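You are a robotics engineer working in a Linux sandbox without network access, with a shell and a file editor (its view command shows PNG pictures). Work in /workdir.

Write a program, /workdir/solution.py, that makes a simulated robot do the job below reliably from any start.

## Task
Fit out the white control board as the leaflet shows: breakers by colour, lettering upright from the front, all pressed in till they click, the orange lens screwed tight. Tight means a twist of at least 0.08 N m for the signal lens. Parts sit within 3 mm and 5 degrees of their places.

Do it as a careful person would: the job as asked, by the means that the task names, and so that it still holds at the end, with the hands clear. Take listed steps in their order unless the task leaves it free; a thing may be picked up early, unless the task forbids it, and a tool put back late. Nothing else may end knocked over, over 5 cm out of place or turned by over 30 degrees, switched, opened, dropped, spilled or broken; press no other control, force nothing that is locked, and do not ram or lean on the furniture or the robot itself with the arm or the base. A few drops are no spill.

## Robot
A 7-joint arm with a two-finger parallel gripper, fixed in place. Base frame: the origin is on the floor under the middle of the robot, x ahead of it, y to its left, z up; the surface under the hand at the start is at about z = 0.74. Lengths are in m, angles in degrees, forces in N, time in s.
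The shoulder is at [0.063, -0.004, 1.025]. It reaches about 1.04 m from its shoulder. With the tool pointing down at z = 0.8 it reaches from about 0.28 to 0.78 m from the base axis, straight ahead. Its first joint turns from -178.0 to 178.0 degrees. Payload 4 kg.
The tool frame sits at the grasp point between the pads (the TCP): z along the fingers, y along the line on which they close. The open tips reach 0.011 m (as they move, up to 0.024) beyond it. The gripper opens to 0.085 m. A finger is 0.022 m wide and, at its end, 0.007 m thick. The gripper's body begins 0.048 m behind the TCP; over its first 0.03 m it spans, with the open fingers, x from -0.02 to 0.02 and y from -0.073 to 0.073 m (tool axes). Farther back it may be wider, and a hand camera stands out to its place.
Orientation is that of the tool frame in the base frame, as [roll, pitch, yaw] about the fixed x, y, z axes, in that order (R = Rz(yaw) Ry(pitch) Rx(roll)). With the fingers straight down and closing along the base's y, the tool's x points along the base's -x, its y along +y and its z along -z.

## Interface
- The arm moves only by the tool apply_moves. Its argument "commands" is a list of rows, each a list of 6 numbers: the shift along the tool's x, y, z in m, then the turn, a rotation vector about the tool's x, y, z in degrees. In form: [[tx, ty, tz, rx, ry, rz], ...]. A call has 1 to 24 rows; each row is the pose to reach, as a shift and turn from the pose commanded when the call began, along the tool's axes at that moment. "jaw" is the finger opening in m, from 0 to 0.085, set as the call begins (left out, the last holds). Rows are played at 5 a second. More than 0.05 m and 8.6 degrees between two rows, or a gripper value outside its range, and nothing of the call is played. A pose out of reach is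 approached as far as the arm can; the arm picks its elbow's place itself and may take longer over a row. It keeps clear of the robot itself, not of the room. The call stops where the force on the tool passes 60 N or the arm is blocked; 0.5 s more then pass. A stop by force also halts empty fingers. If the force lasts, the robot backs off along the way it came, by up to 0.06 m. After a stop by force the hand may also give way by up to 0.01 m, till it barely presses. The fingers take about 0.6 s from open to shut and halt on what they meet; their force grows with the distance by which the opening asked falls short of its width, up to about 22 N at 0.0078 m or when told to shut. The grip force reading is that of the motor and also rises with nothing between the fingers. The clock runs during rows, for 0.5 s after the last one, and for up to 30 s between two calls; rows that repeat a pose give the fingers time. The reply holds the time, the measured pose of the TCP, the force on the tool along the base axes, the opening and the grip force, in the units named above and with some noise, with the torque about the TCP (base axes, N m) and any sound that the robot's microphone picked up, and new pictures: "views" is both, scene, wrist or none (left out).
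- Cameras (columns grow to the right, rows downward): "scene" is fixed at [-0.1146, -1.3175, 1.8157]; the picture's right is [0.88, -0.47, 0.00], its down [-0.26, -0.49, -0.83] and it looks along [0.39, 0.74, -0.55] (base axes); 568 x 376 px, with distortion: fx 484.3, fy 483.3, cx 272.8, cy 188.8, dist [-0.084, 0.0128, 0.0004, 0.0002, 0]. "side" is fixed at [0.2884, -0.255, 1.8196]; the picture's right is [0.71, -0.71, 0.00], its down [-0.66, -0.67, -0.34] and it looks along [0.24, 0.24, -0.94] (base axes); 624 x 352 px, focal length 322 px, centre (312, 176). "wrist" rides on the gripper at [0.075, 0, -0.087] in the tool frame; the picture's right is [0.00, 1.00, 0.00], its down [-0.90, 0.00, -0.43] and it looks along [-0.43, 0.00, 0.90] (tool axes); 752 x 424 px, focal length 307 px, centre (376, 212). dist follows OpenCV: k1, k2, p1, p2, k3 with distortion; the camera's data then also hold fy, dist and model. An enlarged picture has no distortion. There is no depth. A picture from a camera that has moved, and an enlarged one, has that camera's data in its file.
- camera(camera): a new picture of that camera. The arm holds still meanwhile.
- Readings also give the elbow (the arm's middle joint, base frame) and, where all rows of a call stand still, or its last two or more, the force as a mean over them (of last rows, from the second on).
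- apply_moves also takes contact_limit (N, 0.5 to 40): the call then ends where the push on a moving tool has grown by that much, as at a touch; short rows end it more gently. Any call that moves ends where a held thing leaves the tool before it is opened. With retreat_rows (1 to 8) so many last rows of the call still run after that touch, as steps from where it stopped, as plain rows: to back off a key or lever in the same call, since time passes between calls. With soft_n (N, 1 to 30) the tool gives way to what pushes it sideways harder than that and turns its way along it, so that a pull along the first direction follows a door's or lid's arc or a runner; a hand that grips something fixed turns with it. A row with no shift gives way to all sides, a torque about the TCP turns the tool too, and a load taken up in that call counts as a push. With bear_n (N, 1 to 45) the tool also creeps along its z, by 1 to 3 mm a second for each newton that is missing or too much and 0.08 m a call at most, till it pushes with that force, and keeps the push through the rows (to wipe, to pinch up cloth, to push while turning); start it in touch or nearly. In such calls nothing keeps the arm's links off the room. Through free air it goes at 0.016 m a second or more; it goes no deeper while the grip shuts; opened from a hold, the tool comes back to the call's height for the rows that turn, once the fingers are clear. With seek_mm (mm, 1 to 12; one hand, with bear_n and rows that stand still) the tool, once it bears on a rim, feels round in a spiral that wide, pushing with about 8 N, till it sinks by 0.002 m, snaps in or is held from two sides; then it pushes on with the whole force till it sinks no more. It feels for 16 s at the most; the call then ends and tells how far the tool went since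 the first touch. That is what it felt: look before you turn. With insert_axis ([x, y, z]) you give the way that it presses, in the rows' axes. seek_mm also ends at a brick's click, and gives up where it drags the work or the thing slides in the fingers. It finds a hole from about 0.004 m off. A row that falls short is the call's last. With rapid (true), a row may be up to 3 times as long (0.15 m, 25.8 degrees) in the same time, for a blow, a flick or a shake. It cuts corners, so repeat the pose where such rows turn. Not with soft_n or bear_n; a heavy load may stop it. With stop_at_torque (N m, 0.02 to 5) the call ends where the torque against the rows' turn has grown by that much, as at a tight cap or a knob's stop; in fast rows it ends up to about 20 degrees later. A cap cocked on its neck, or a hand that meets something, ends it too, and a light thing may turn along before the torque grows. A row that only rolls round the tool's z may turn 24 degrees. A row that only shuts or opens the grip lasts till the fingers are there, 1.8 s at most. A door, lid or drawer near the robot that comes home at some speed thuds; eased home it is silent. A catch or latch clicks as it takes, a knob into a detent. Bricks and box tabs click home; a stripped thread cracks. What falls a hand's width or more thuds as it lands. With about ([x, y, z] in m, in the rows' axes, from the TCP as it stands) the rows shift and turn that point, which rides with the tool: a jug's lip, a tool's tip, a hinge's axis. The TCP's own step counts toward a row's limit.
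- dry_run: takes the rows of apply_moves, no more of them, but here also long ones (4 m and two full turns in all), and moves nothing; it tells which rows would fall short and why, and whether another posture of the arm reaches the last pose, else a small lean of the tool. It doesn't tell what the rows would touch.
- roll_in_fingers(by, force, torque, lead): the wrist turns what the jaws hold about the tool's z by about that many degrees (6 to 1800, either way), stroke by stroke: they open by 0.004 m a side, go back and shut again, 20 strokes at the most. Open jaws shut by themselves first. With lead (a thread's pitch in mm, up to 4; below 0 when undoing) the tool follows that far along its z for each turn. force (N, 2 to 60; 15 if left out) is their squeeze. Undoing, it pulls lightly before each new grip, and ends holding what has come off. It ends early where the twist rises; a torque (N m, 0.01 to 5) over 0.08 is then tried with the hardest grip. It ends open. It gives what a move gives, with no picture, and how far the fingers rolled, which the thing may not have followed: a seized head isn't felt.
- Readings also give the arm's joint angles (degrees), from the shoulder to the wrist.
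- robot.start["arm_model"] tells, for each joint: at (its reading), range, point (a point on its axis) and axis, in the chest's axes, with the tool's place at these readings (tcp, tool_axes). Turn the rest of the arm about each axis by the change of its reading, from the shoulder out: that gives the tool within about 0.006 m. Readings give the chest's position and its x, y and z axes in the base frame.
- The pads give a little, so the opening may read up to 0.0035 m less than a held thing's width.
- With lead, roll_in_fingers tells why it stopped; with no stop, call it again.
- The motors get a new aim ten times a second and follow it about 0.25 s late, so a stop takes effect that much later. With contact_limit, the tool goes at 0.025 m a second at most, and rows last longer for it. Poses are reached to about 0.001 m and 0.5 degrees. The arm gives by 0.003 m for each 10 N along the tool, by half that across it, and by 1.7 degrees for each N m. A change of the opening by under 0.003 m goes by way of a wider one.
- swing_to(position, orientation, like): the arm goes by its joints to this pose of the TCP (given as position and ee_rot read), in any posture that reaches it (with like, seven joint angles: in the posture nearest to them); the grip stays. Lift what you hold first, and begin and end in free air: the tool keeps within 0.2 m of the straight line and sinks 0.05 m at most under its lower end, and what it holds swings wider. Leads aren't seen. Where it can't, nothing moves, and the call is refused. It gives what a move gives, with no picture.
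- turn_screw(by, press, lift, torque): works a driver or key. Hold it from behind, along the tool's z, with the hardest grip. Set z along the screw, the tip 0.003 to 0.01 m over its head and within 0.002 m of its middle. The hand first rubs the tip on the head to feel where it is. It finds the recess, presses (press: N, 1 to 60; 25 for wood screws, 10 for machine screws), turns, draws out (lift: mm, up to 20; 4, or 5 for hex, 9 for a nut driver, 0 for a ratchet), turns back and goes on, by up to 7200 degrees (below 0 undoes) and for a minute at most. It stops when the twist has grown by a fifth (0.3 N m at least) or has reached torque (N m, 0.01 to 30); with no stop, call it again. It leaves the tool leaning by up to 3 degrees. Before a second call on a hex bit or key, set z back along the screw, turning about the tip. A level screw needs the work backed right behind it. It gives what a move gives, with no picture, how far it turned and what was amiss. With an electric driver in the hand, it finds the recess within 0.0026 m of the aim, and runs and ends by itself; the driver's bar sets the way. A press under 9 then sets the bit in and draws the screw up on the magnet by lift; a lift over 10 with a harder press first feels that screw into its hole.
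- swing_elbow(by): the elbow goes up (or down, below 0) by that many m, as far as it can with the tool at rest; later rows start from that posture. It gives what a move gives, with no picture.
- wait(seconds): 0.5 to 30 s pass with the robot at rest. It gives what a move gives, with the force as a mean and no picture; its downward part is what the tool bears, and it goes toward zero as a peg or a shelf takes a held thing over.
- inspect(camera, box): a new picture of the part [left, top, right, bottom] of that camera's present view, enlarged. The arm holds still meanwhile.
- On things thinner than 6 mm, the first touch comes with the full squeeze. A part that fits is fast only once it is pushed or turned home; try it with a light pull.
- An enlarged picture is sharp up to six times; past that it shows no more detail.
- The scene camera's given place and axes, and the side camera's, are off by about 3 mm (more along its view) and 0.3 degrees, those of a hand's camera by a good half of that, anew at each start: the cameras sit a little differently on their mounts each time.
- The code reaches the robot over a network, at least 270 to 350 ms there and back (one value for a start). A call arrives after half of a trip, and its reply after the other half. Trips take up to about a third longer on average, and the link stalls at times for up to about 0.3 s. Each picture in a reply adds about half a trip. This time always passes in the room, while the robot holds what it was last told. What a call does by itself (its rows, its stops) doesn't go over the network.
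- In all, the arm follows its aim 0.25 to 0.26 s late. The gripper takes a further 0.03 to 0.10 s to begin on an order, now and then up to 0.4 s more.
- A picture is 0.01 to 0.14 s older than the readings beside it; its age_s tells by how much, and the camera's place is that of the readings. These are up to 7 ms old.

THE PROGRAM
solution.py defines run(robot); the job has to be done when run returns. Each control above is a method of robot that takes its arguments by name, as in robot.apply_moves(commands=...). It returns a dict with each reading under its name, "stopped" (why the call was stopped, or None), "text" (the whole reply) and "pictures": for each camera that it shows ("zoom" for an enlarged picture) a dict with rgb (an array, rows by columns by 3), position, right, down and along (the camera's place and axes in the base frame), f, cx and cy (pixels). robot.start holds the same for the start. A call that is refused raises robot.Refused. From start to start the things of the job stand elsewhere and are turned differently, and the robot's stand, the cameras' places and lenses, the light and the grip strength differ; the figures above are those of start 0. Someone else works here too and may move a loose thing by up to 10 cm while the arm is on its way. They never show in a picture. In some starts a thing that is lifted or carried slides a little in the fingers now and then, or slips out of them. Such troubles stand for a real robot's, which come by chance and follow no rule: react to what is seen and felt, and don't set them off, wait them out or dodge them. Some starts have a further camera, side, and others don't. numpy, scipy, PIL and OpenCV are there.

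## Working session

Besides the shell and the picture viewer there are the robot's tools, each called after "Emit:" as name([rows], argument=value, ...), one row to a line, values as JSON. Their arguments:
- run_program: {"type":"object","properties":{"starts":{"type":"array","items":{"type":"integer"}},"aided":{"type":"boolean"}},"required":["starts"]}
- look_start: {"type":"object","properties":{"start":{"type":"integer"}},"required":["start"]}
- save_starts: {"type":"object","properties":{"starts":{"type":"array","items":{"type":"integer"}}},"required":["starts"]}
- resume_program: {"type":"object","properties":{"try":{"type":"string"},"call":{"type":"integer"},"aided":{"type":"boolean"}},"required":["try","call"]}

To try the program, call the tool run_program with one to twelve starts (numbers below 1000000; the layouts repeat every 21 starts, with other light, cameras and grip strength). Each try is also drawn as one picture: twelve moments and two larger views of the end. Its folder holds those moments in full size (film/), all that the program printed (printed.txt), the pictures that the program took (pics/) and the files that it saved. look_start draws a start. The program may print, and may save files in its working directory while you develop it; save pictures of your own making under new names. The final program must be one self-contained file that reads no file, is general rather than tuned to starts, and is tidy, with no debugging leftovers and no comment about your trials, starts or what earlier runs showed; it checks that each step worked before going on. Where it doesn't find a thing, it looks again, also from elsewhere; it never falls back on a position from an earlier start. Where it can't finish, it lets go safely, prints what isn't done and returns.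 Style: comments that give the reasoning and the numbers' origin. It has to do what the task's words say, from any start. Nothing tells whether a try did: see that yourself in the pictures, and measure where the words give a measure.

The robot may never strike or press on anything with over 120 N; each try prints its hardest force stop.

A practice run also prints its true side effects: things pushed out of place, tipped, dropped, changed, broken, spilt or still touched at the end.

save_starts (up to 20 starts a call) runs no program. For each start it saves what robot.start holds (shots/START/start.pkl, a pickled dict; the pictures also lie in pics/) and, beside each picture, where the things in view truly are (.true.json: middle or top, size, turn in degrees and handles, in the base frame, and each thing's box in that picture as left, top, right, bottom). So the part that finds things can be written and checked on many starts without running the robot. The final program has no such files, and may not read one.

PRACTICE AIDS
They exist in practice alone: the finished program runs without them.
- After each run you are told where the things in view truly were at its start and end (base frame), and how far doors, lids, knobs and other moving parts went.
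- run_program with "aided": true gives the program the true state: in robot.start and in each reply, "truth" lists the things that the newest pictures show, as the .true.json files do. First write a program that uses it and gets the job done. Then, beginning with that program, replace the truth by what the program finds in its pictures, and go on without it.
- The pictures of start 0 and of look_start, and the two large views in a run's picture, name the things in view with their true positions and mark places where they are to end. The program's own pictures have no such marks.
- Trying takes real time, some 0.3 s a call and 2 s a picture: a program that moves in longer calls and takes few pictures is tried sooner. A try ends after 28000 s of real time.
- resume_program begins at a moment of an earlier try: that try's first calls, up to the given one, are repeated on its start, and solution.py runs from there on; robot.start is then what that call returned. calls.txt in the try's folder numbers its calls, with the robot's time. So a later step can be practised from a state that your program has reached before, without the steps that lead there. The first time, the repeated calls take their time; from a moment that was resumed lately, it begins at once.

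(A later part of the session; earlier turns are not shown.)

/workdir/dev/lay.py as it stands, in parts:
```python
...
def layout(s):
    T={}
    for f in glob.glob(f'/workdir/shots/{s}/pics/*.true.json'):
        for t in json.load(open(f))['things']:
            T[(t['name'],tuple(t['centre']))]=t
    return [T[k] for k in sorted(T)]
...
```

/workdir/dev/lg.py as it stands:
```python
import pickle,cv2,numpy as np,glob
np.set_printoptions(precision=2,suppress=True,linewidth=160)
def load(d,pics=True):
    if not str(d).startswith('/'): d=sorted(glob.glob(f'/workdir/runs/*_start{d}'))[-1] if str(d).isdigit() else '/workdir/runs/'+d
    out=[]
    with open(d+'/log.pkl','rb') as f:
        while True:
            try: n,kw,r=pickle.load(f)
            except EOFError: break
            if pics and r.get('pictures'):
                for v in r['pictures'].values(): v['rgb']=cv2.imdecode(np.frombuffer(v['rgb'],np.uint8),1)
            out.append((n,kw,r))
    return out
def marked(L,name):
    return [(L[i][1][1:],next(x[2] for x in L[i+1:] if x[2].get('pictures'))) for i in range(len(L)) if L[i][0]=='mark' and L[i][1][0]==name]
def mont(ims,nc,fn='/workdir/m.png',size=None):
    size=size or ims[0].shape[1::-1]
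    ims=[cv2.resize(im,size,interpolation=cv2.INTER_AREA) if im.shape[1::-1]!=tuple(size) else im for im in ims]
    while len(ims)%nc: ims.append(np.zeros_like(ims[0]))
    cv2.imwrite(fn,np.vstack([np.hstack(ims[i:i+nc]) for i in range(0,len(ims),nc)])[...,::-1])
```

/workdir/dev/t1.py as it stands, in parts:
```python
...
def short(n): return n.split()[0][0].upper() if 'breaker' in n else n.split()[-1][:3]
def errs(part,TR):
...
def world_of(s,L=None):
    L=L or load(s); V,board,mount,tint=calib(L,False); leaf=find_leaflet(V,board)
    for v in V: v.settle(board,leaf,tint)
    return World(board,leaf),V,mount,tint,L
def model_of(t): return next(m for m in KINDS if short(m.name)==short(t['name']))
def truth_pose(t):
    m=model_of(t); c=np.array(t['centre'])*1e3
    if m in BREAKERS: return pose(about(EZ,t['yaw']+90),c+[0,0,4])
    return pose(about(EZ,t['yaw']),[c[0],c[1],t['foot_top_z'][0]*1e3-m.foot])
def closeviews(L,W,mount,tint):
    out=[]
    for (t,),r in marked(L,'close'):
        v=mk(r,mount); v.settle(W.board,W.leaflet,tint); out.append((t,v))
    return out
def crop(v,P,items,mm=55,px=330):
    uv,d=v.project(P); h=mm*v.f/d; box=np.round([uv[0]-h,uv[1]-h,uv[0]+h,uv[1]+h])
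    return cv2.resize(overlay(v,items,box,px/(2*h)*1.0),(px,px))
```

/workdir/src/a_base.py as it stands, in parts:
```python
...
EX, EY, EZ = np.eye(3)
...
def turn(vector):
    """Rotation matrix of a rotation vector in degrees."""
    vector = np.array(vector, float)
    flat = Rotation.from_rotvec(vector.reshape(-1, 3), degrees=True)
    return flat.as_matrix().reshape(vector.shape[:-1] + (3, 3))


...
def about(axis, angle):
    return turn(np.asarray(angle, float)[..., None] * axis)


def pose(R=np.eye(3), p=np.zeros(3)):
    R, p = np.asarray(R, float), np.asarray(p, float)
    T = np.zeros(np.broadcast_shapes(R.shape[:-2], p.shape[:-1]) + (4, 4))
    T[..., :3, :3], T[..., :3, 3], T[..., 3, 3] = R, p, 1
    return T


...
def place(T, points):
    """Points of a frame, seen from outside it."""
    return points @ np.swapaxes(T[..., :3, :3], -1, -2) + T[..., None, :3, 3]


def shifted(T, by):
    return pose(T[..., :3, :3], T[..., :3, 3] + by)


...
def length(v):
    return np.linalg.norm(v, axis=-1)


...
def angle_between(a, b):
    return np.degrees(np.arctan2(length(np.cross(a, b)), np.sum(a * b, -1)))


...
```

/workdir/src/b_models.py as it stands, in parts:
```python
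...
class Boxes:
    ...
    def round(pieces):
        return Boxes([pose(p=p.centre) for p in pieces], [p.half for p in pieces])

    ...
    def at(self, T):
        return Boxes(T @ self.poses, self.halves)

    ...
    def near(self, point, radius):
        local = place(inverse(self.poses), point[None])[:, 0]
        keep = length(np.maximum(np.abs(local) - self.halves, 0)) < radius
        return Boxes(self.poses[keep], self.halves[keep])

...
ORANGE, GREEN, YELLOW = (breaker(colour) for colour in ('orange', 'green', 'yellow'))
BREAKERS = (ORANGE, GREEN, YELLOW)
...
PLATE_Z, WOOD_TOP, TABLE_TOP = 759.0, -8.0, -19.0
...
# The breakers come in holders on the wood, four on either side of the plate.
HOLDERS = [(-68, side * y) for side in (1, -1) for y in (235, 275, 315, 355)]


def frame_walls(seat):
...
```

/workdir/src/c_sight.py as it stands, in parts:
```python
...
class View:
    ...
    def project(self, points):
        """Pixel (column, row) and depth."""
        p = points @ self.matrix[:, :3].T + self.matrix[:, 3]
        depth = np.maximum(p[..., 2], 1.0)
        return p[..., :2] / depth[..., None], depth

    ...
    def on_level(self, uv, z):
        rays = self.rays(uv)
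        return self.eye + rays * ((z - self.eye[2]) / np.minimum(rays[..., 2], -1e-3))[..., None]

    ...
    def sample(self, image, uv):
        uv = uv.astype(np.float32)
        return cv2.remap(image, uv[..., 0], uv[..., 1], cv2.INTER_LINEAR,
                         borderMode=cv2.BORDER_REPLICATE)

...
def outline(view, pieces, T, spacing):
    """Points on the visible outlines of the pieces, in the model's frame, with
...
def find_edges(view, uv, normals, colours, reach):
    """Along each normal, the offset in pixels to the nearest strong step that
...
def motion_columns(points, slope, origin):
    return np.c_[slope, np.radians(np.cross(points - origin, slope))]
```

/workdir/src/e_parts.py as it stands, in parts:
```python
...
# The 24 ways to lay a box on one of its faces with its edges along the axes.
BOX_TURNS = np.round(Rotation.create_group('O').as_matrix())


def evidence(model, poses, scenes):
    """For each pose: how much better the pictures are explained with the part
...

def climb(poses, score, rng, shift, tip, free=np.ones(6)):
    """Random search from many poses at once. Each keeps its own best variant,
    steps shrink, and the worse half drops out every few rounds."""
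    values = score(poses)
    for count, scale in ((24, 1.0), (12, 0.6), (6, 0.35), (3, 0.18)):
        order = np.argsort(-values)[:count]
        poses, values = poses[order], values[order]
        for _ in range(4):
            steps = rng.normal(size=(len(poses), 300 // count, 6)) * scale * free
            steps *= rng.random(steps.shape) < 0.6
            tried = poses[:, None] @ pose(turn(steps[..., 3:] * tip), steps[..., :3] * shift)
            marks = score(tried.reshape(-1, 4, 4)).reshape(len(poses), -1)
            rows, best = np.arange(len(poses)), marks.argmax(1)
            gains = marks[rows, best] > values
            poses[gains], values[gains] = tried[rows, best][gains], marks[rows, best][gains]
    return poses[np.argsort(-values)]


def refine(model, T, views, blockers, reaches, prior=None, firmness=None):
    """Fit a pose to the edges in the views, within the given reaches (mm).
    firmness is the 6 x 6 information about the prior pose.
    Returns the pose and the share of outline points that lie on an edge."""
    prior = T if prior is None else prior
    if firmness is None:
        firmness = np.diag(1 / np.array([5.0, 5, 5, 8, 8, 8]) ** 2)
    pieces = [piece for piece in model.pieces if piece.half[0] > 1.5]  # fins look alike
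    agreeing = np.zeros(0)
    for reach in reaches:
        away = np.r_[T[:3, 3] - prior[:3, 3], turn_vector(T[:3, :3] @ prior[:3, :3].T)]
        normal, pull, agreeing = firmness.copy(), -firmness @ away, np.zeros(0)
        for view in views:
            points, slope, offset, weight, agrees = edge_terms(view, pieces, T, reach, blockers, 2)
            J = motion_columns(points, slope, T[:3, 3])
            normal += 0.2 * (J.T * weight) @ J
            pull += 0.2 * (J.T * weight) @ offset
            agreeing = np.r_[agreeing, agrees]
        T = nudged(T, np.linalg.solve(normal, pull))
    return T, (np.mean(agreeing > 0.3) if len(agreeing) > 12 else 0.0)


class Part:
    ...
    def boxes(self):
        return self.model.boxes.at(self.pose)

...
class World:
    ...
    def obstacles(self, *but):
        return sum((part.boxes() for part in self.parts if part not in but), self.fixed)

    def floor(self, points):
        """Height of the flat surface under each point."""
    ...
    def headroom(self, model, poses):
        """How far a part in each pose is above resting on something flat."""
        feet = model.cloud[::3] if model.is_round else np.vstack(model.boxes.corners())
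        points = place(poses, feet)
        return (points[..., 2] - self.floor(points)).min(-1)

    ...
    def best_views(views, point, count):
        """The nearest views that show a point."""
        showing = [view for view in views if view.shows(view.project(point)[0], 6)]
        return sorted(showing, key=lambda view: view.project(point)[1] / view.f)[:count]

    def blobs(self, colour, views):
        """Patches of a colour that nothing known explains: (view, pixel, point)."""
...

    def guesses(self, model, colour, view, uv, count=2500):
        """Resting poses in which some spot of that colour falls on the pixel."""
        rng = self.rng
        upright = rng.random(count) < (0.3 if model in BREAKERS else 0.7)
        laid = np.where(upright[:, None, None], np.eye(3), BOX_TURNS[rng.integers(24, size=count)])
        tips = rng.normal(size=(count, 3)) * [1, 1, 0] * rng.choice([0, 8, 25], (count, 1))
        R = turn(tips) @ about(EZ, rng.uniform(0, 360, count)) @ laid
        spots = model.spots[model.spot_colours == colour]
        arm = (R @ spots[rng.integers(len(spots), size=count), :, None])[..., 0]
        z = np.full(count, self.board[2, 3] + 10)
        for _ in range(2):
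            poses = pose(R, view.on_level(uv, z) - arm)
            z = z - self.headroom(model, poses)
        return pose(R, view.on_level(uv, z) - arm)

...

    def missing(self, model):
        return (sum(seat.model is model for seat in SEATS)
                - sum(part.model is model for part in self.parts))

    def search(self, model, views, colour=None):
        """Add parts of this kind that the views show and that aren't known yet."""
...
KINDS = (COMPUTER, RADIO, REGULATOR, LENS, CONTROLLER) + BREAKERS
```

```bash
cd /workdir/dev; cat > t9.py <<'E'
from t1 import *
ims=[]
for s in (21,23,29,33):
    W,V,mount,tint,L=world_of(s); TR=layout(s%21); t=[t for t in TR if 'lens' in t['name']][0]; T=truth_pose(t); m=LENS
    for v in W.best_views(V,T[:3,3],3)+[v for tt,v in closeviews(L,W,mount,tint) if 'lens' in tt['name']]:
        im=crop(v,T[:3,3],[],30,300)
        uv,d=v.project(T[:3,3]); h=30*v.f/d; box=np.round([uv[0]-h,uv[1]-h]); k=300/(np.round(uv[0]+h)-box[0])
        P,N,C=outline(v,m.pieces,T,2); u=v.project(place(T,P))[0]; off,tr=find_edges(v,u,N,C,max(2,2*v.f/d))
        for a,n,o,t_ in zip(u,N,off,tr):
            p=((a+.5-box)*k-.5); q=((a+n*o+.5-box)*k-.5)
            cv2.circle(im,tuple(np.round(p).astype(int)),1,(0,255,255),-1)
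            cv2.circle(im,tuple(np.round(q).astype(int)),2,(int(255*(1-t_)),int(255*t_),0),-1)
        print(s,v.sample(v.image,uv[None,None])[0,0], v.sample(v.image,(u-N*2)[None])[0].mean(0), v.sample(v.image,(u+N*2)[None])[0].mean(0))
        ims.append(im)
mont(ims,4)
E
python3 t9.py
```

```text
21 [1.95 1.23 0.55] [1.34 0.74 0.2 ] [1.19 0.9  0.59]
21 [1.96 1.52 1.09] [1.57 0.91 0.31] [1.16 0.89 0.6 ]
21 [2.07 1.29 0.62] [1.58 0.89 0.25] [1.24 0.95 0.63]
21 [1.8  1.03 0.38] [1.32 0.74 0.24] [1.01 0.76 0.5 ]
23 [1.99 1.48 1.09] [1.5 0.9 0.3] [1.09 0.86 0.59]
23 [1.97 1.26 0.59] [1.46 0.86 0.24] [1.23 0.99 0.68]
23 [1.51 0.86 0.2 ] [1.22 0.73 0.27] [0.95 0.75 0.51]
29 [1.83 1.42 0.99] [1.43 0.87 0.34] [1.22 0.98 0.7 ]
29 [1.69 1.11 0.46] [1.41 0.86 0.29] [1.24 1.01 0.73]
29 [1.84 1.28 0.77] [1.36 0.82 0.33] [1.19 0.93 0.65]
33 [1.82 1.24 0.61] [1.25 0.68 0.16] [1.18 0.92 0.63]
33 [2.02 1.59 1.23] [1.59 0.93 0.31] [1.13 0.87 0.59]
33 [1.89 1.23 0.6 ] [1.49 0.86 0.25] [1.18 0.95 0.68]
33 [1.93 1.24 0.69] [1.45 0.84 0.28] [1.01 0.76 0.51]
```

View /workdir/m.png

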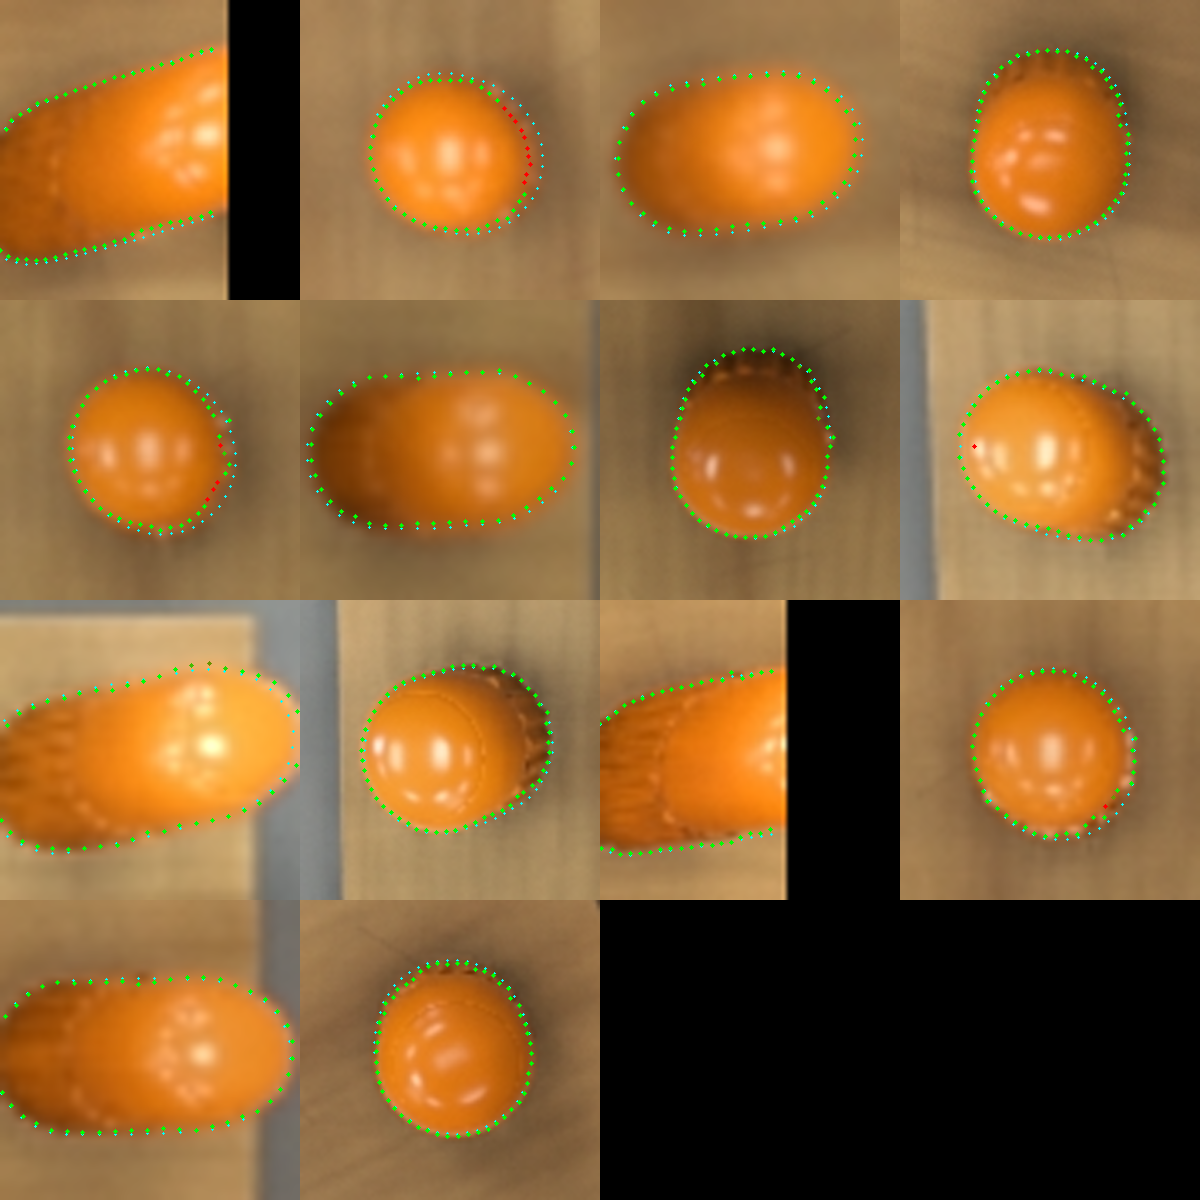

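```bash
cd /workdir && python3 - <<'E'
p='src/e_parts.py'; s=open(p).read()
a=s.index("def climb("); b=s.index("def refine(")
s=s[:a]+'''def climb(poses, score, rng, steps):
    """Random search from many poses at once, with steps of about the given six
    sizes. Each keeps its best variant, the steps shrink, the worse half drops out."""
    values = score(poses)
    for count, scale in ((16, 1.0), (8, 0.6), (4, 0.35), (2, 0.18)):
        order = np.argsort(-values)[:count]
        poses, values = poses[order], values[order]
        for _ in range(np.count_nonzero(steps) // 2 + 1):
            moves = rng.normal(size=(len(poses), 200 // count, 6)) * scale * steps
            moves *= rng.random(moves.shape) < 0.6
            tried = pose(turn(moves[..., 3:]) @ poses[:, None, :3, :3],
                         poses[:, None, :3, 3] + moves[..., :3])
            marks = score(tried.reshape(-1, 4, 4)).reshape(len(poses), -1)
            rows, best = np.arange(len(poses)), marks.argmax(1)
            gains = marks[rows, best] > values
            poses[gains], values[gains] = tried[rows, best][gains], marks[rows, best][gains]
    return poses[values.argmax()], values.max()


def firm(*sigmas):
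    """Information matrix of a pose known to these three mm and three degrees."""
    return np.diag(1 / np.array(sigmas, float) ** 2)


'''+s[b:]
s=s.replace('''def refine(model, T, views, blockers, reaches, prior=None, firmness=None):
    """Fit a pose to the edges in the views, within the given reaches (mm).
    firmness is the 6 x 6 information about the prior pose.
    Returns the pose and the share of outline points that lie on an edge."""
    prior = T if prior is None else prior
    if firmness is None:
        firmness = np.diag(1 / np.array([5.0, 5, 5, 8, 8, 8]) ** 2)
''','''def refine(model, prior, firmness, views, blockers, reaches=(4, 3, 2, 1.5, 1, 1)):
    """Fit a pose to the edges in the views, sought within the given reaches (mm).
    Returns the pose and the share of outline points that lie on an edge."""
    T = prior
''')
a=s.index("    def guesses("); b=s.index("    def missing(")
s=s[:a]+'''    def rest(self, model, poses, eye):
        """The poses slid along the line of sight till they touch the bench."""
        for _ in range(2):
            sight = poses[..., :3, 3] - eye
            poses = shifted(poses, sight * (self.headroom(model, poses) / -sight[..., 2])[..., None])
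        return poses

    def guesses(self, model, colour, view, uv, count=1500):
        """Poses at any turn in which some spot of that colour falls on the pixel."""
        rng = self.rng
        upright = rng.random(count) < (0.3 if model in BREAKERS else 0.7)
        laid = np.where(upright[:, None, None], np.eye(3), BOX_TURNS[rng.integers(24, size=count)])
        tips = rng.normal(size=(count, 3)) * [1, 1, 0] * rng.choice([0, 8, 25], (count, 1))
        R = turn(tips) @ about(EZ, rng.uniform(0, 360, count)) @ laid
        spots = model.spots[model.spot_colours == colour]
        arm = (R @ spots[rng.integers(len(spots), size=count), :, None])[..., 0]
        return self.rest(model, pose(R, view.on_level(uv, self.board[2, 3] + 10) - arm), view.eye)

    def scorer(self, model, scenes):
        area = model.weights.sum() / 4 * len(scenes)

        def score(poses):
            gap = self.headroom(model, poses)
            # Nothing sinks into the bench, little rests above it, and few
            # parts end up on their heads.
            doubt = (0.1 * np.maximum(-gap - 2, 0) + 0.02 * np.maximum(gap - 2, 0)
                     + 0.5 * (poses[:, 2, 2] < (-0.5 if model in BREAKERS else 0.5)))
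            return evidence(model, poses, scenes)[0] / area - doubt
        return score

    def stances(self, model, poses, score, eye):
        """Ways in which the part may rest, found from some rough poses, as
        (pose, firmness, credit). The less freedom, the more credit."""
        loose, _ = climb(poses, score, self.rng, np.array([4, 4, 4, 12, 12, 12]))
        # A box has nearly the same outline when turned over, so try that too.
        flips = self.rest(model, loose @ pose(BOX_TURNS), eye)
        loose, best = climb(np.r_[loose[None], flips], score, self.rng, np.array([2, 2, 2, 6, 6, 6]))
        corners = model.boxes.at(loose).corners().reshape(-1, 3)
        lowest = corners[(corners[:, 2] - self.floor(corners)).argmin()]
        touch = motion_columns(lowest[None], EZ[None], loose[:3, 3])
        found = [(loose, firm(5, 5, 5, 8, 8, 8), 0.0)]
        if abs(self.headroom(model, loose)) < 6:
            found.append((self.rest(model, loose, eye), found[0][1] + touch.T @ touch, 0.1))
        yaws = about(EZ, np.arange(0, 360, 7.5))
        for side in SIDES[:3 if len(model.twins) > 1 else None]:
            flats = self.rest(model, pose(yaws @ side, loose[:3, 3]), eye)
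            if score(flats).max() > best / 2:
                flat, _ = climb(flats, score, self.rng, np.array([3, 3, 0, 0, 0, 6]))
                found.append((self.rest(model, flat, eye), firm(5, 5, 0.3, 0.2, 0.2, 8), 0.3))
        for spot in self.board @ BREAKER_SPOTS if model in BREAKERS else ():
            if length(spot[:3, 3] - loose[:3, 3]) < 15:
                found.append((spot, firm(0.4, 0.4, 0.3, 0.5, 0.5, 1), 0.5))
        return found

    def fit(self, model, poses, views, but=None):
        """The best fit that can be reached from some rough poses:
        (merit, part), or None if it doesn't look like such a part."""
        scenes = self.scenes(views, but)
        score = self.scorer(model, scenes)
        results = []
        for rough, firmness, credit in self.stances(model, poses, score, views[0].eye):
            blockers = self.obstacles(but).near(rough[:3, 3], 90)
            T, share = refine(model, rough, firmness, views, blockers)
            results.append((score(T[None])[0] + 2 * share + credit, share, T, credit))
        merit, share, T, credit = max(results, key=lambda result: result[0])
        colours = evidence(model, T[None], scenes)[1][0]
        self.last = (merit, share, colours, credit); self.all = results
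        return (merit, Part(model, T, views)) if share > 0.4 and colours > 0.5 else None

'''+s[b:]
s=s.replace('''BOX_TURNS = np.round(Rotation.create_group('O').as_matrix())
''','''BOX_TURNS = np.round(Rotation.create_group('O').as_matrix())
# Upright, on a long side, on an end, and the same three turned over.
SIDES = turn([(0, 0, 0), (90, 0, 0), (0, 90, 0), (180, 0, 0), (-90, 0, 0), (0, -90, 0)])
''')
open(p,'w').write(s)
p='src/b_models.py'; s=open(p).read()
s=s.replace('''for y in (235, 275, 315, 355)]
''','''for y in (235, 275, 315, 355)]
BREAKER_SPOTS = np.array([pose(p=(x, y, WOOD_TOP + 2 - ORANGE.foot)) for x, y in HOLDERS])
''')
open(p,'w').write(s)
E
cd dev; cat > t6.py <<'E'
from t1 import *
for s in map(int,sys.argv[1:]):
    W,V,mount,tint,L=world_of(s); TR=layout(s%21); t0=time.time(); log=[]
    f0=W.fit
    def fit(model,*a,**k):
        r=f0(model,*a,**k); log.append((short(model.name),W.last,r and r[1],W.all)); return r
    W.fit=fit
    for m in KINDS: W.search(m,V)
    print(s,'found',len(W.parts),'t %.1f'%(time.time()-t0),'fits',len(log),'missing',[m.name for m in KINDS if W.missing(m)])
    for n,q,p,al in log:
        if p in W.parts:
            t,e,dy,dt=errs(p,TR)
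            if length(e)>2 or abs(dy)>3 or abs(dt)>4 or q[1]<.5 or q[2]<.6: print('   ',n,np.array(q),e,'%.0f %.0f'%(dy,dt),t['tilt'],len(p.views),' | '.join('%.2f %.2f t%.0f c%.1f'%(a[0],a[1],angle_between(a[2][:3,2],EZ),a[3]) for a in al))
        elif q[1]>.35 and q[2]>.4 and (not p or length(errs(p,TR)[1])>5): print('    rej',n,np.array(q),p and errs(p,TR)[1])
E
cat > both.sh <<'E'
(OMP_NUM_THREADS=1 python3 $1 21 22 23 24 25 26 27 28 29 > /tmp/a.txt 2>&1 &  OMP_NUM_THREADS=1 python3 $1 30 31 32 33 34 36 37 38 39 > /tmp/b.txt 2>&1; wait); cat /tmp/a.txt /tmp/b.txt
E
bash both.sh t6.py
```

```text
21 found 16 t 11.8 fits 28 missing []
22 found 15 t 16.4 fits 37 missing ['speed controller']
23 found 14 t 16.4 fits 38 missing ['speed controller']
    len [4.01 0.87 0.96 0.1 ] [ 0.37 -0.28 -1.03] 0 5 0 3 3.90 0.86 t5 c0.0 | 4.01 0.87 t5 c0.1 | 3.98 0.81 t0 c0.3 | 2.27 0.24 t90 c0.3 | 2.38 0.27 t90 c0.3
24 found 15 t 13.6 fits 33 missing ['signal lens']
    com [2.18 0.61 0.96 0.1 ] [ 0.1   0.73 -3.6 ] 0 1 7 1 2.09 0.72 t8 c0.0 | 2.18 0.61 t8 c0.1 | 1.93 0.31 t0 c0.3
    G [4.23 0.63 0.83 0.1 ] [ 0.08  2.45 -3.68] 0 27 53 3 4.08 0.59 t79 c0.0 | 4.23 0.63 t80 c0.1 | 3.24 0.43 t0 c0.3 | 3.80 0.43 t90 c0.3 | 2.64 0.17 t90 c0.3
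25 found 15 t 13.0 fits 33 missing ['signal lens']
    Y [2.96 0.45 0.78 0.5 ] [ 0.4   0.25 -0.52] 0 0 0 2 2.56 0.46 t7 c0.0 | 2.47 0.36 t5 c0.1 | 2.55 0.34 t0 c0.3 | 2.96 0.45 t0 c0.5
26 found 16 t 10.5 fits 28 missing []
    rad [5.61 0.76 0.97 0.1 ] [-0.36 -0.76 -2.83] 0 -1 8 1 5.52 0.77 t7 c0.0 | 5.61 0.76 t7 c0.1 | 5.49 0.61 t0 c0.3 | 4.46 0.65 t180 c0.3
    Y [2.88 0.48 0.68 0.5 ] [ 0.2  -0.14 -0.82] -0 0 0 3 2.35 0.49 t1 c0.0 | 2.44 0.48 t1 c0.1 | 2.53 0.43 t0 c0.3 | 2.88 0.48 t0 c0.5
27 found 16 t 11.2 fits 32 missing []
    con [2.48 0.45 0.88 0.1 ] [1.31 3.43 1.51] 1 4 0 2 2.37 0.55 t6 c0.0 | 2.48 0.45 t4 c0.1 | 2.25 0.43 t0 c0.3
    G [4.52 0.67 0.88 0.1 ] [-0.22  0.53 -1.14] 0 16 53 2 4.38 0.67 t70 c0.0 | 4.52 0.67 t69 c0.1 | 2.87 0.30 t0 c0.3 | 3.93 0.38 t90 c0.3 | 2.81 0.27 t90 c0.3
28 found 15 t 16.6 fits 45 missing ['speed controller']
    com [2.48 0.66 0.89 0.1 ] [ 0.66  0.39 -2.68] -0 1 11 2 2.32 0.65 t12 c0.0 | 2.48 0.66 t12 c0.1 | 2.04 0.37 t0 c0.3
    reg [4.7  0.68 0.87 0.1 ] [ 0.81 -0.06 -2.  ] 1 -1 17 2 4.59 0.68 t16 c0.0 | 4.70 0.68 t16 c0.1 | 3.97 0.43 t0 c0.3
    O [5.22 0.43 0.92 0.3 ] [ 0.65  1.03 -1.1 ] 0 -0 90 3 4.99 0.47 t84 c0.0 | 5.11 0.47 t85 c0.1 | 2.69 0.11 t0 c0.3 | 5.22 0.43 t90 c0.3 | 2.86 0.15 t90 c0.3
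    O [3.14 0.49 0.74 0.1 ] [-0.44  0.59 -1.41] 0 2 49 3 3.08 0.56 t48 c0.0 | 3.14 0.49 t51 c0.1 | 2.84 0.35 t90 c0.3 | 1.69 0.11 t90 c0.3
    G [3.35 0.71 0.85 0.1 ] [ 0.1  -0.65 -2.67] -1 2 5 3 3.28 0.73 t7 c0.0 | 3.35 0.71 t7 c0.1 | 3.00 0.56 t0 c0.3 | 1.94 0.22 t90 c0.3 | 2.18 0.25 t90 c0.3 | 3.04 0.44 t0 c0.5
29 found 16 t 11.4 fits 35 missing []
    con [2.92 0.4  0.84 0.3 ] [-1.01  1.92  3.46] -2 -11 11 1 2.64 0.27 t21 c0.0 | 2.37 0.24 t22 c0.1 | 2.92 0.40 t0 c0.3
30 found 16 t 12.7 fits 30 missing []
31 found 16 t 15.3 fits 35 missing []
    com [2.34 0.45 0.88 0.3 ] [-1.31 -0.12 -1.03] 0 0 0 2 2.05 0.54 t2 c0.0 | 2.16 0.53 t3 c0.1 | 2.34 0.45 t0 c0.3
    len [3.91 0.47 1.   0.3 ] [-0.13  0.52 -1.26] 0 0 0 3 3.33 0.36 t52 c0.0 | 3.46 0.24 t50 c0.1 | 3.91 0.47 t0 c0.3 | 2.69 0.26 t90 c0.3 | 2.70 0.28 t90 c0.3
    con [1.77 0.54 0.58 0.1 ] [-0.79  0.39 -0.07] 1 -0 14 2 1.66 0.53 t13 c0.0 | 1.77 0.54 t14 c0.1
    G [2.85 0.41 0.63 0.5 ] [-0.06  0.46 -0.87] 0 0 0 2 2.55 0.43 t2 c0.0 | 2.55 0.39 t7 c0.1 | 2.61 0.36 t0 c0.3 | 2.85 0.41 t0 c0.5
32 found 16 t 12.7 fits 31 missing []
    Y [3.97 0.64 0.96 0.3 ] [-0.25 -2.24 -2.23] -1 0 0 2 3.79 0.74 t4 c0.0 | 3.70 0.61 t0 c0.1 | 3.97 0.64 t0 c0.3 | 3.94 0.54 t0 c0.5
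33 found 16 t 12.3 fits 30 missing []
    rej con [3.2  0.38 0.91 0.1 ] None
34 found 15 t 15.5 fits 37 missing ['speed controller']
36 found 16 t 11.5 fits 29 missing []
    O [4.95 0.64 0.9  0.1 ] [-0.27 -0.69 -2.09] 0 16 53 3 4.73 0.63 t73 c0.0 | 4.95 0.64 t69 c0.1 | 3.54 0.27 t0 c0.3 | 4.30 0.34 t90 c0.3 | 3.65 0.36 t90 c0.3
37 found 16 t 11.9 fits 34 missing []
    len [2.77 0.51 0.82 0.1 ] [-3.78  1.18  4.7 ] 0 34 0 2 2.67 0.49 t35 c0.0 | 2.77 0.51 t34 c0.1
    con [1.82 0.49 0.78 0.1 ] [0.44 3.02 0.29] 1 -4 10 2 1.74 0.52 t5 c0.0 | 1.82 0.49 t6 c0.1
    Y [3.06 0.45 0.64 0.3 ] [ 0.32  1.14 -0.38] 0 0 90 3 2.81 0.48 t89 c0.0 | 2.89 0.46 t90 c0.1 | 3.06 0.45 t90 c0.3
38 found 15 t 14.5 fits 37 missing ['speed controller']
39 found 16 t 11.8 fits 30 missing []
```

```bash
cd /workdir/dev; cat > t10.py <<'E'
from t1 import *
ims=[]
for s in map(int,sys.argv[1:]):
    W,V,mount,tint,L=world_of(s); TR=layout(s%21)
    for m in KINDS[:5]: W.search(m,V)
    got=[errs(p,TR)[0] for p in W.parts]
    for t in TR:
        if 'breaker' in t['name'] or t in got: continue
        m=model_of(t); T=truth_pose(t); vs=W.best_views(V,T[:3,3],3)
        print(s,t['name'],t['tilt'],T[:3,3]-W.board[:3,3],len(vs),[ (V.index(v),np.round(p-T[:3,3])) for v,uv,p in W.blobs(m.key,V) if length(p-T[:3,3])<50], len(W.blobs(m.key,V)))
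        r=W.fit(m,T[None],vs); print('  ',np.array(W.last))
        for k in range(3): ims.append(crop(vs[k],T[:3,3],[],60,260) if k<len(vs) else np.zeros((260,260,3),np.uint8))
mont(ims,6)
E
python3 t10.py 22 23 28 34 38 24 25
```

```text
22 speed controller 16 [-127.58 -146.69   -8.53] 3 [(4, array([ -2., -28.,  19.])), (4, array([-2., 28., 19.])), (3, array([ -2., -27.,  19.])), (3, array([-2., 28., 19.])), (0, array([-3., 29., 19.])), (0, array([ -2., -28.,  19.]))] 11
   [2.09 0.3  0.77 0.1 ]
23 speed controller 27 [-123.17 -323.86   -8.42] 3 [(5, array([  3., -27.,  18.])), (3, array([  4., -28.,  18.])), (3, array([-8., 32., 18.])), (5, array([-7., 26., 18.])), (0, array([-8., 30., 18.])), (0, array([  3., -28.,  18.]))] 19
   [3.16 0.67 0.88 0.1 ]
23 speed controller 26 [-112.17  415.14   -8.42] 3 [(1, array([19., 23., 18.])), (1, array([-19., -18.,  18.])), (3, array([-19., -17.,  18.])), (0, array([-19., -17.,  18.])), (0, array([18., 20., 18.]))] 19
   [2.62 0.13 0.78 0.3 ]
28 speed controller 23 [-117.17 -415.1    -7.83] 3 [(5, array([26., -9., 18.])), (5, array([-25.,   5.,  18.])), (3, array([-26.,  12.,  18.])), (0, array([25., -8., 18.])), (0, array([-26.,  11.,  18.]))] 15
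   [2.84 0.13 0.83 0.3 ]
34 speed controller 12 [-132.96  365.44   -8.59] 3 [(1, array([ 7., 26., 19.])), (1, array([ -9., -27.,  19.])), (3, array([ -9., -32.,  19.])), (3, array([ 7., 26., 19.])), (0, array([ 7., 26., 19.]))] 16
   [2.97 0.6  0.83 0.1 ]
38 speed controller 28 [-115.   -417.67   -7.91] 3 [(5, array([ 14., -24.,  18.])), (5, array([-18.,  21.,  18.])), (3, array([-18.,  27.,  18.])), (0, array([ 14., -24.,  18.])), (0, array([-16.,  24.,  18.]))] 15
   [2.95 0.18 0.85 0.3 ]
24 signal lens 0 [ 104.58 -366.96   11.18] 2 [(5, array([-4., -0., -1.])), (3, array([-8., 29., -1.])), (0, array([-2.,  3., -1.]))] 17
   [1.67 0.21 0.46 0.1 ]
25 signal lens 0 [  59.98 -354.83   11.04] 3 [(3, array([-4., 17., -1.])), (5, array([-2., -3., -1.])), (0, array([-2., 12., -1.]))] 15
   [2.26 0.64 0.38 0.3 ]
```

View /workdir/m.png

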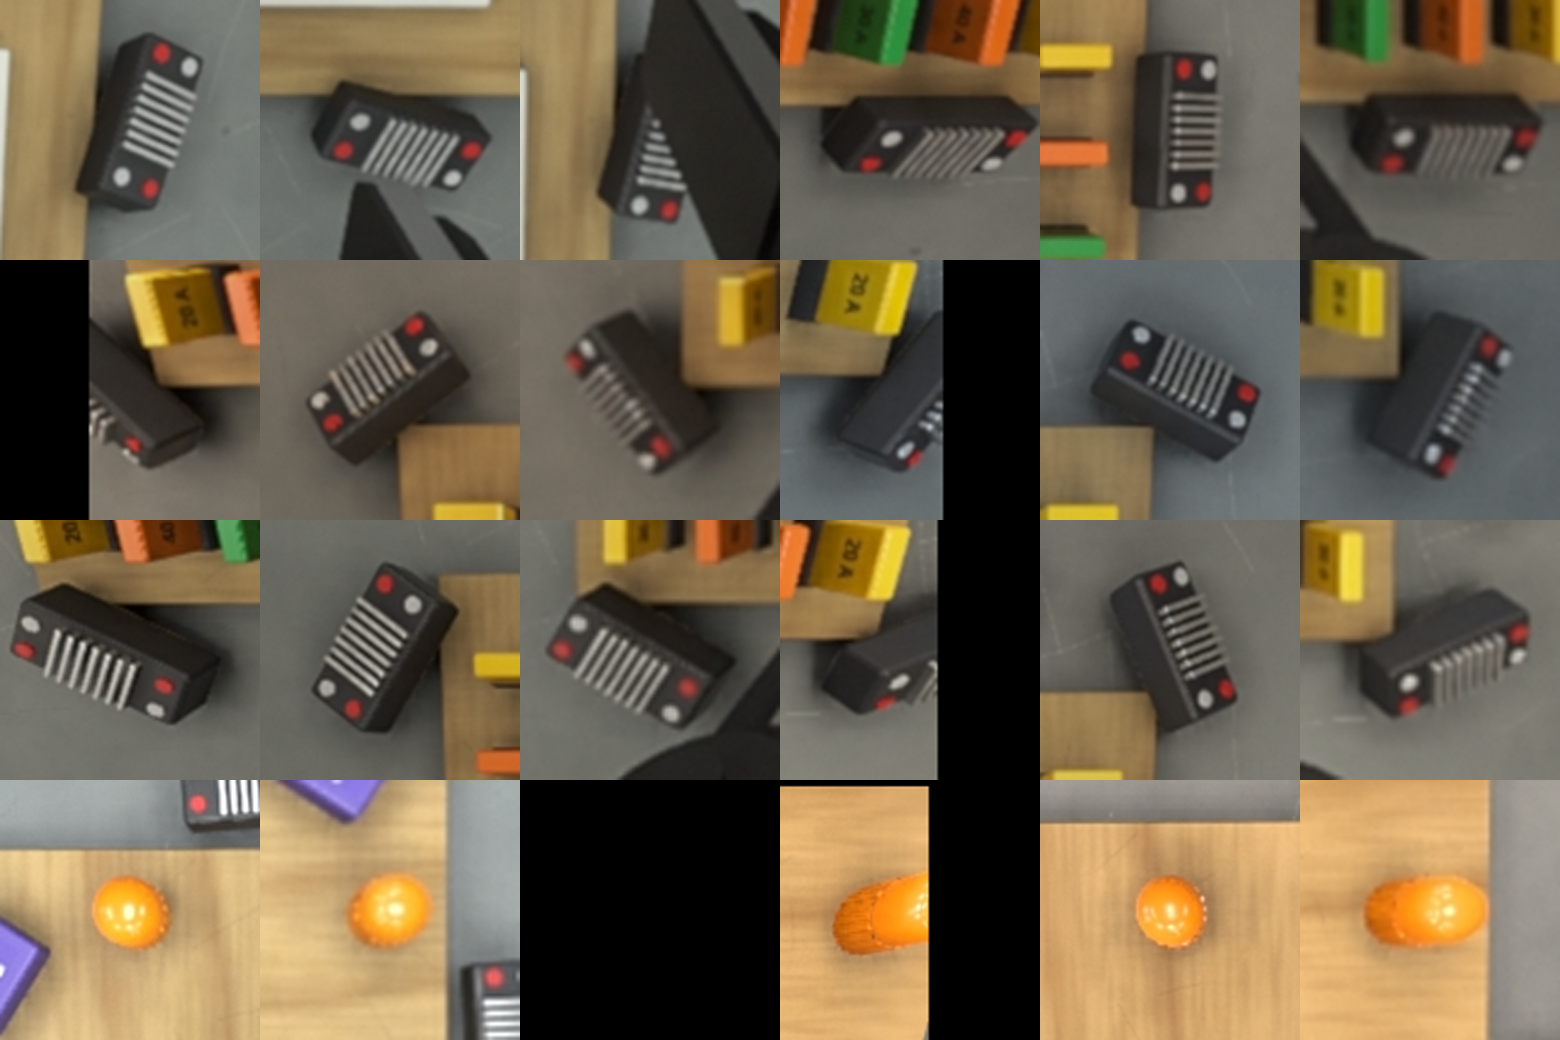

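```bash
cd /workdir/dev; cat > t11.py <<'E'
from t1 import *
ims=[]
for s,k in ((22,16),(23,26),(28,23),(38,28)):
    W,V,mount,tint,L=world_of(s); TR=layout(s%21)
    t=[t for t in TR if t['tilt']==k and 'contr' in t['name']][0]
    m=model_of(t); T=truth_pose(t); vs=W.best_views(V,T[:3,3],3)
    sc=W.scorer(m,W.scenes(vs)); v,uv,p=[b for b in W.blobs(m.key,V) if length(b[2]-T[:3,3])<50][0]
    st=W.stances(m,W.guesses(m,m.key,v,uv),sc,vs[0].eye); R=st[0][0]
    print(s,sc(R[None]),angle_between(R[:3,2],EZ),R[:3,3]-np.array(t['centre'])*1e3)
    for v in vs: ims.append(crop(v,T[:3,3],[(m.pieces,R)],60,260))
    for v in vs:
        uv,d=v.project(T[:3,3]); h=int(60*v.f/d); u0,v0=int(uv[0]),int(uv[1])
        g=np.pad(LIKELIHOOD[3][v.codes]-LIKELIHOOD[v.scenery,v.codes],200)[v0+200-h:v0+200+h,u0+200-h:u0+200+h]
        ims.append(cv2.resize(np.dstack([(g*30+128).astype(np.uint8)]*3),(260,260),interpolation=cv2.INTER_NEAREST))
mont(ims,6)
W,V,mount,tint,L=world_of(25); T=truth_pose([t for t in layout(4) if 'lens' in t['name']][0]); v=V[5]; u,w=v.project(T[:3,3])[0].astype(int); print(v.rgb[w+5,u-16:u+17:2].T, v.image[w+5,u-16:u+17:2].T)
E
python3 t11.py
```

```text
22 [1.55] 22.699401024317503 [ 2.75  3.1  -0.23]
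23 [2.29] 30.0066420648352 [ 1.28 -8.49 -0.73]
28 [2.78] 15.787458597804676 [ 0.44  5.35 -4.91]
38 [2.65] 27.40529856917053 [ 4.28  3.29 -3.2 ]
[[188 206 251 255 253 252 248 248 244 245 255 253 253 253 238 206 160]
 [144 143 172 187 182 184 180 180 182 176 187 170 158 145 131 132 120]
 [ 96  77  67  79  69  73  67  70  82  66  80  48  21  19  38  78  79]] [[1.2  1.35 1.59 1.62 1.61 1.6  1.59 1.58 1.57 1.57 1.61 1.61 1.61 1.61 1.5  1.31 1.03]
 [0.94 0.98 1.13 1.22 1.2  1.22 1.2  1.19 1.23 1.18 1.22 1.12 1.04 0.96 0.86 0.87 0.8 ]
 [0.65 0.57 0.49 0.54 0.49 0.52 0.49 0.51 0.61 0.5  0.54 0.34 0.16 0.15 0.27 0.53 0.55]]
```

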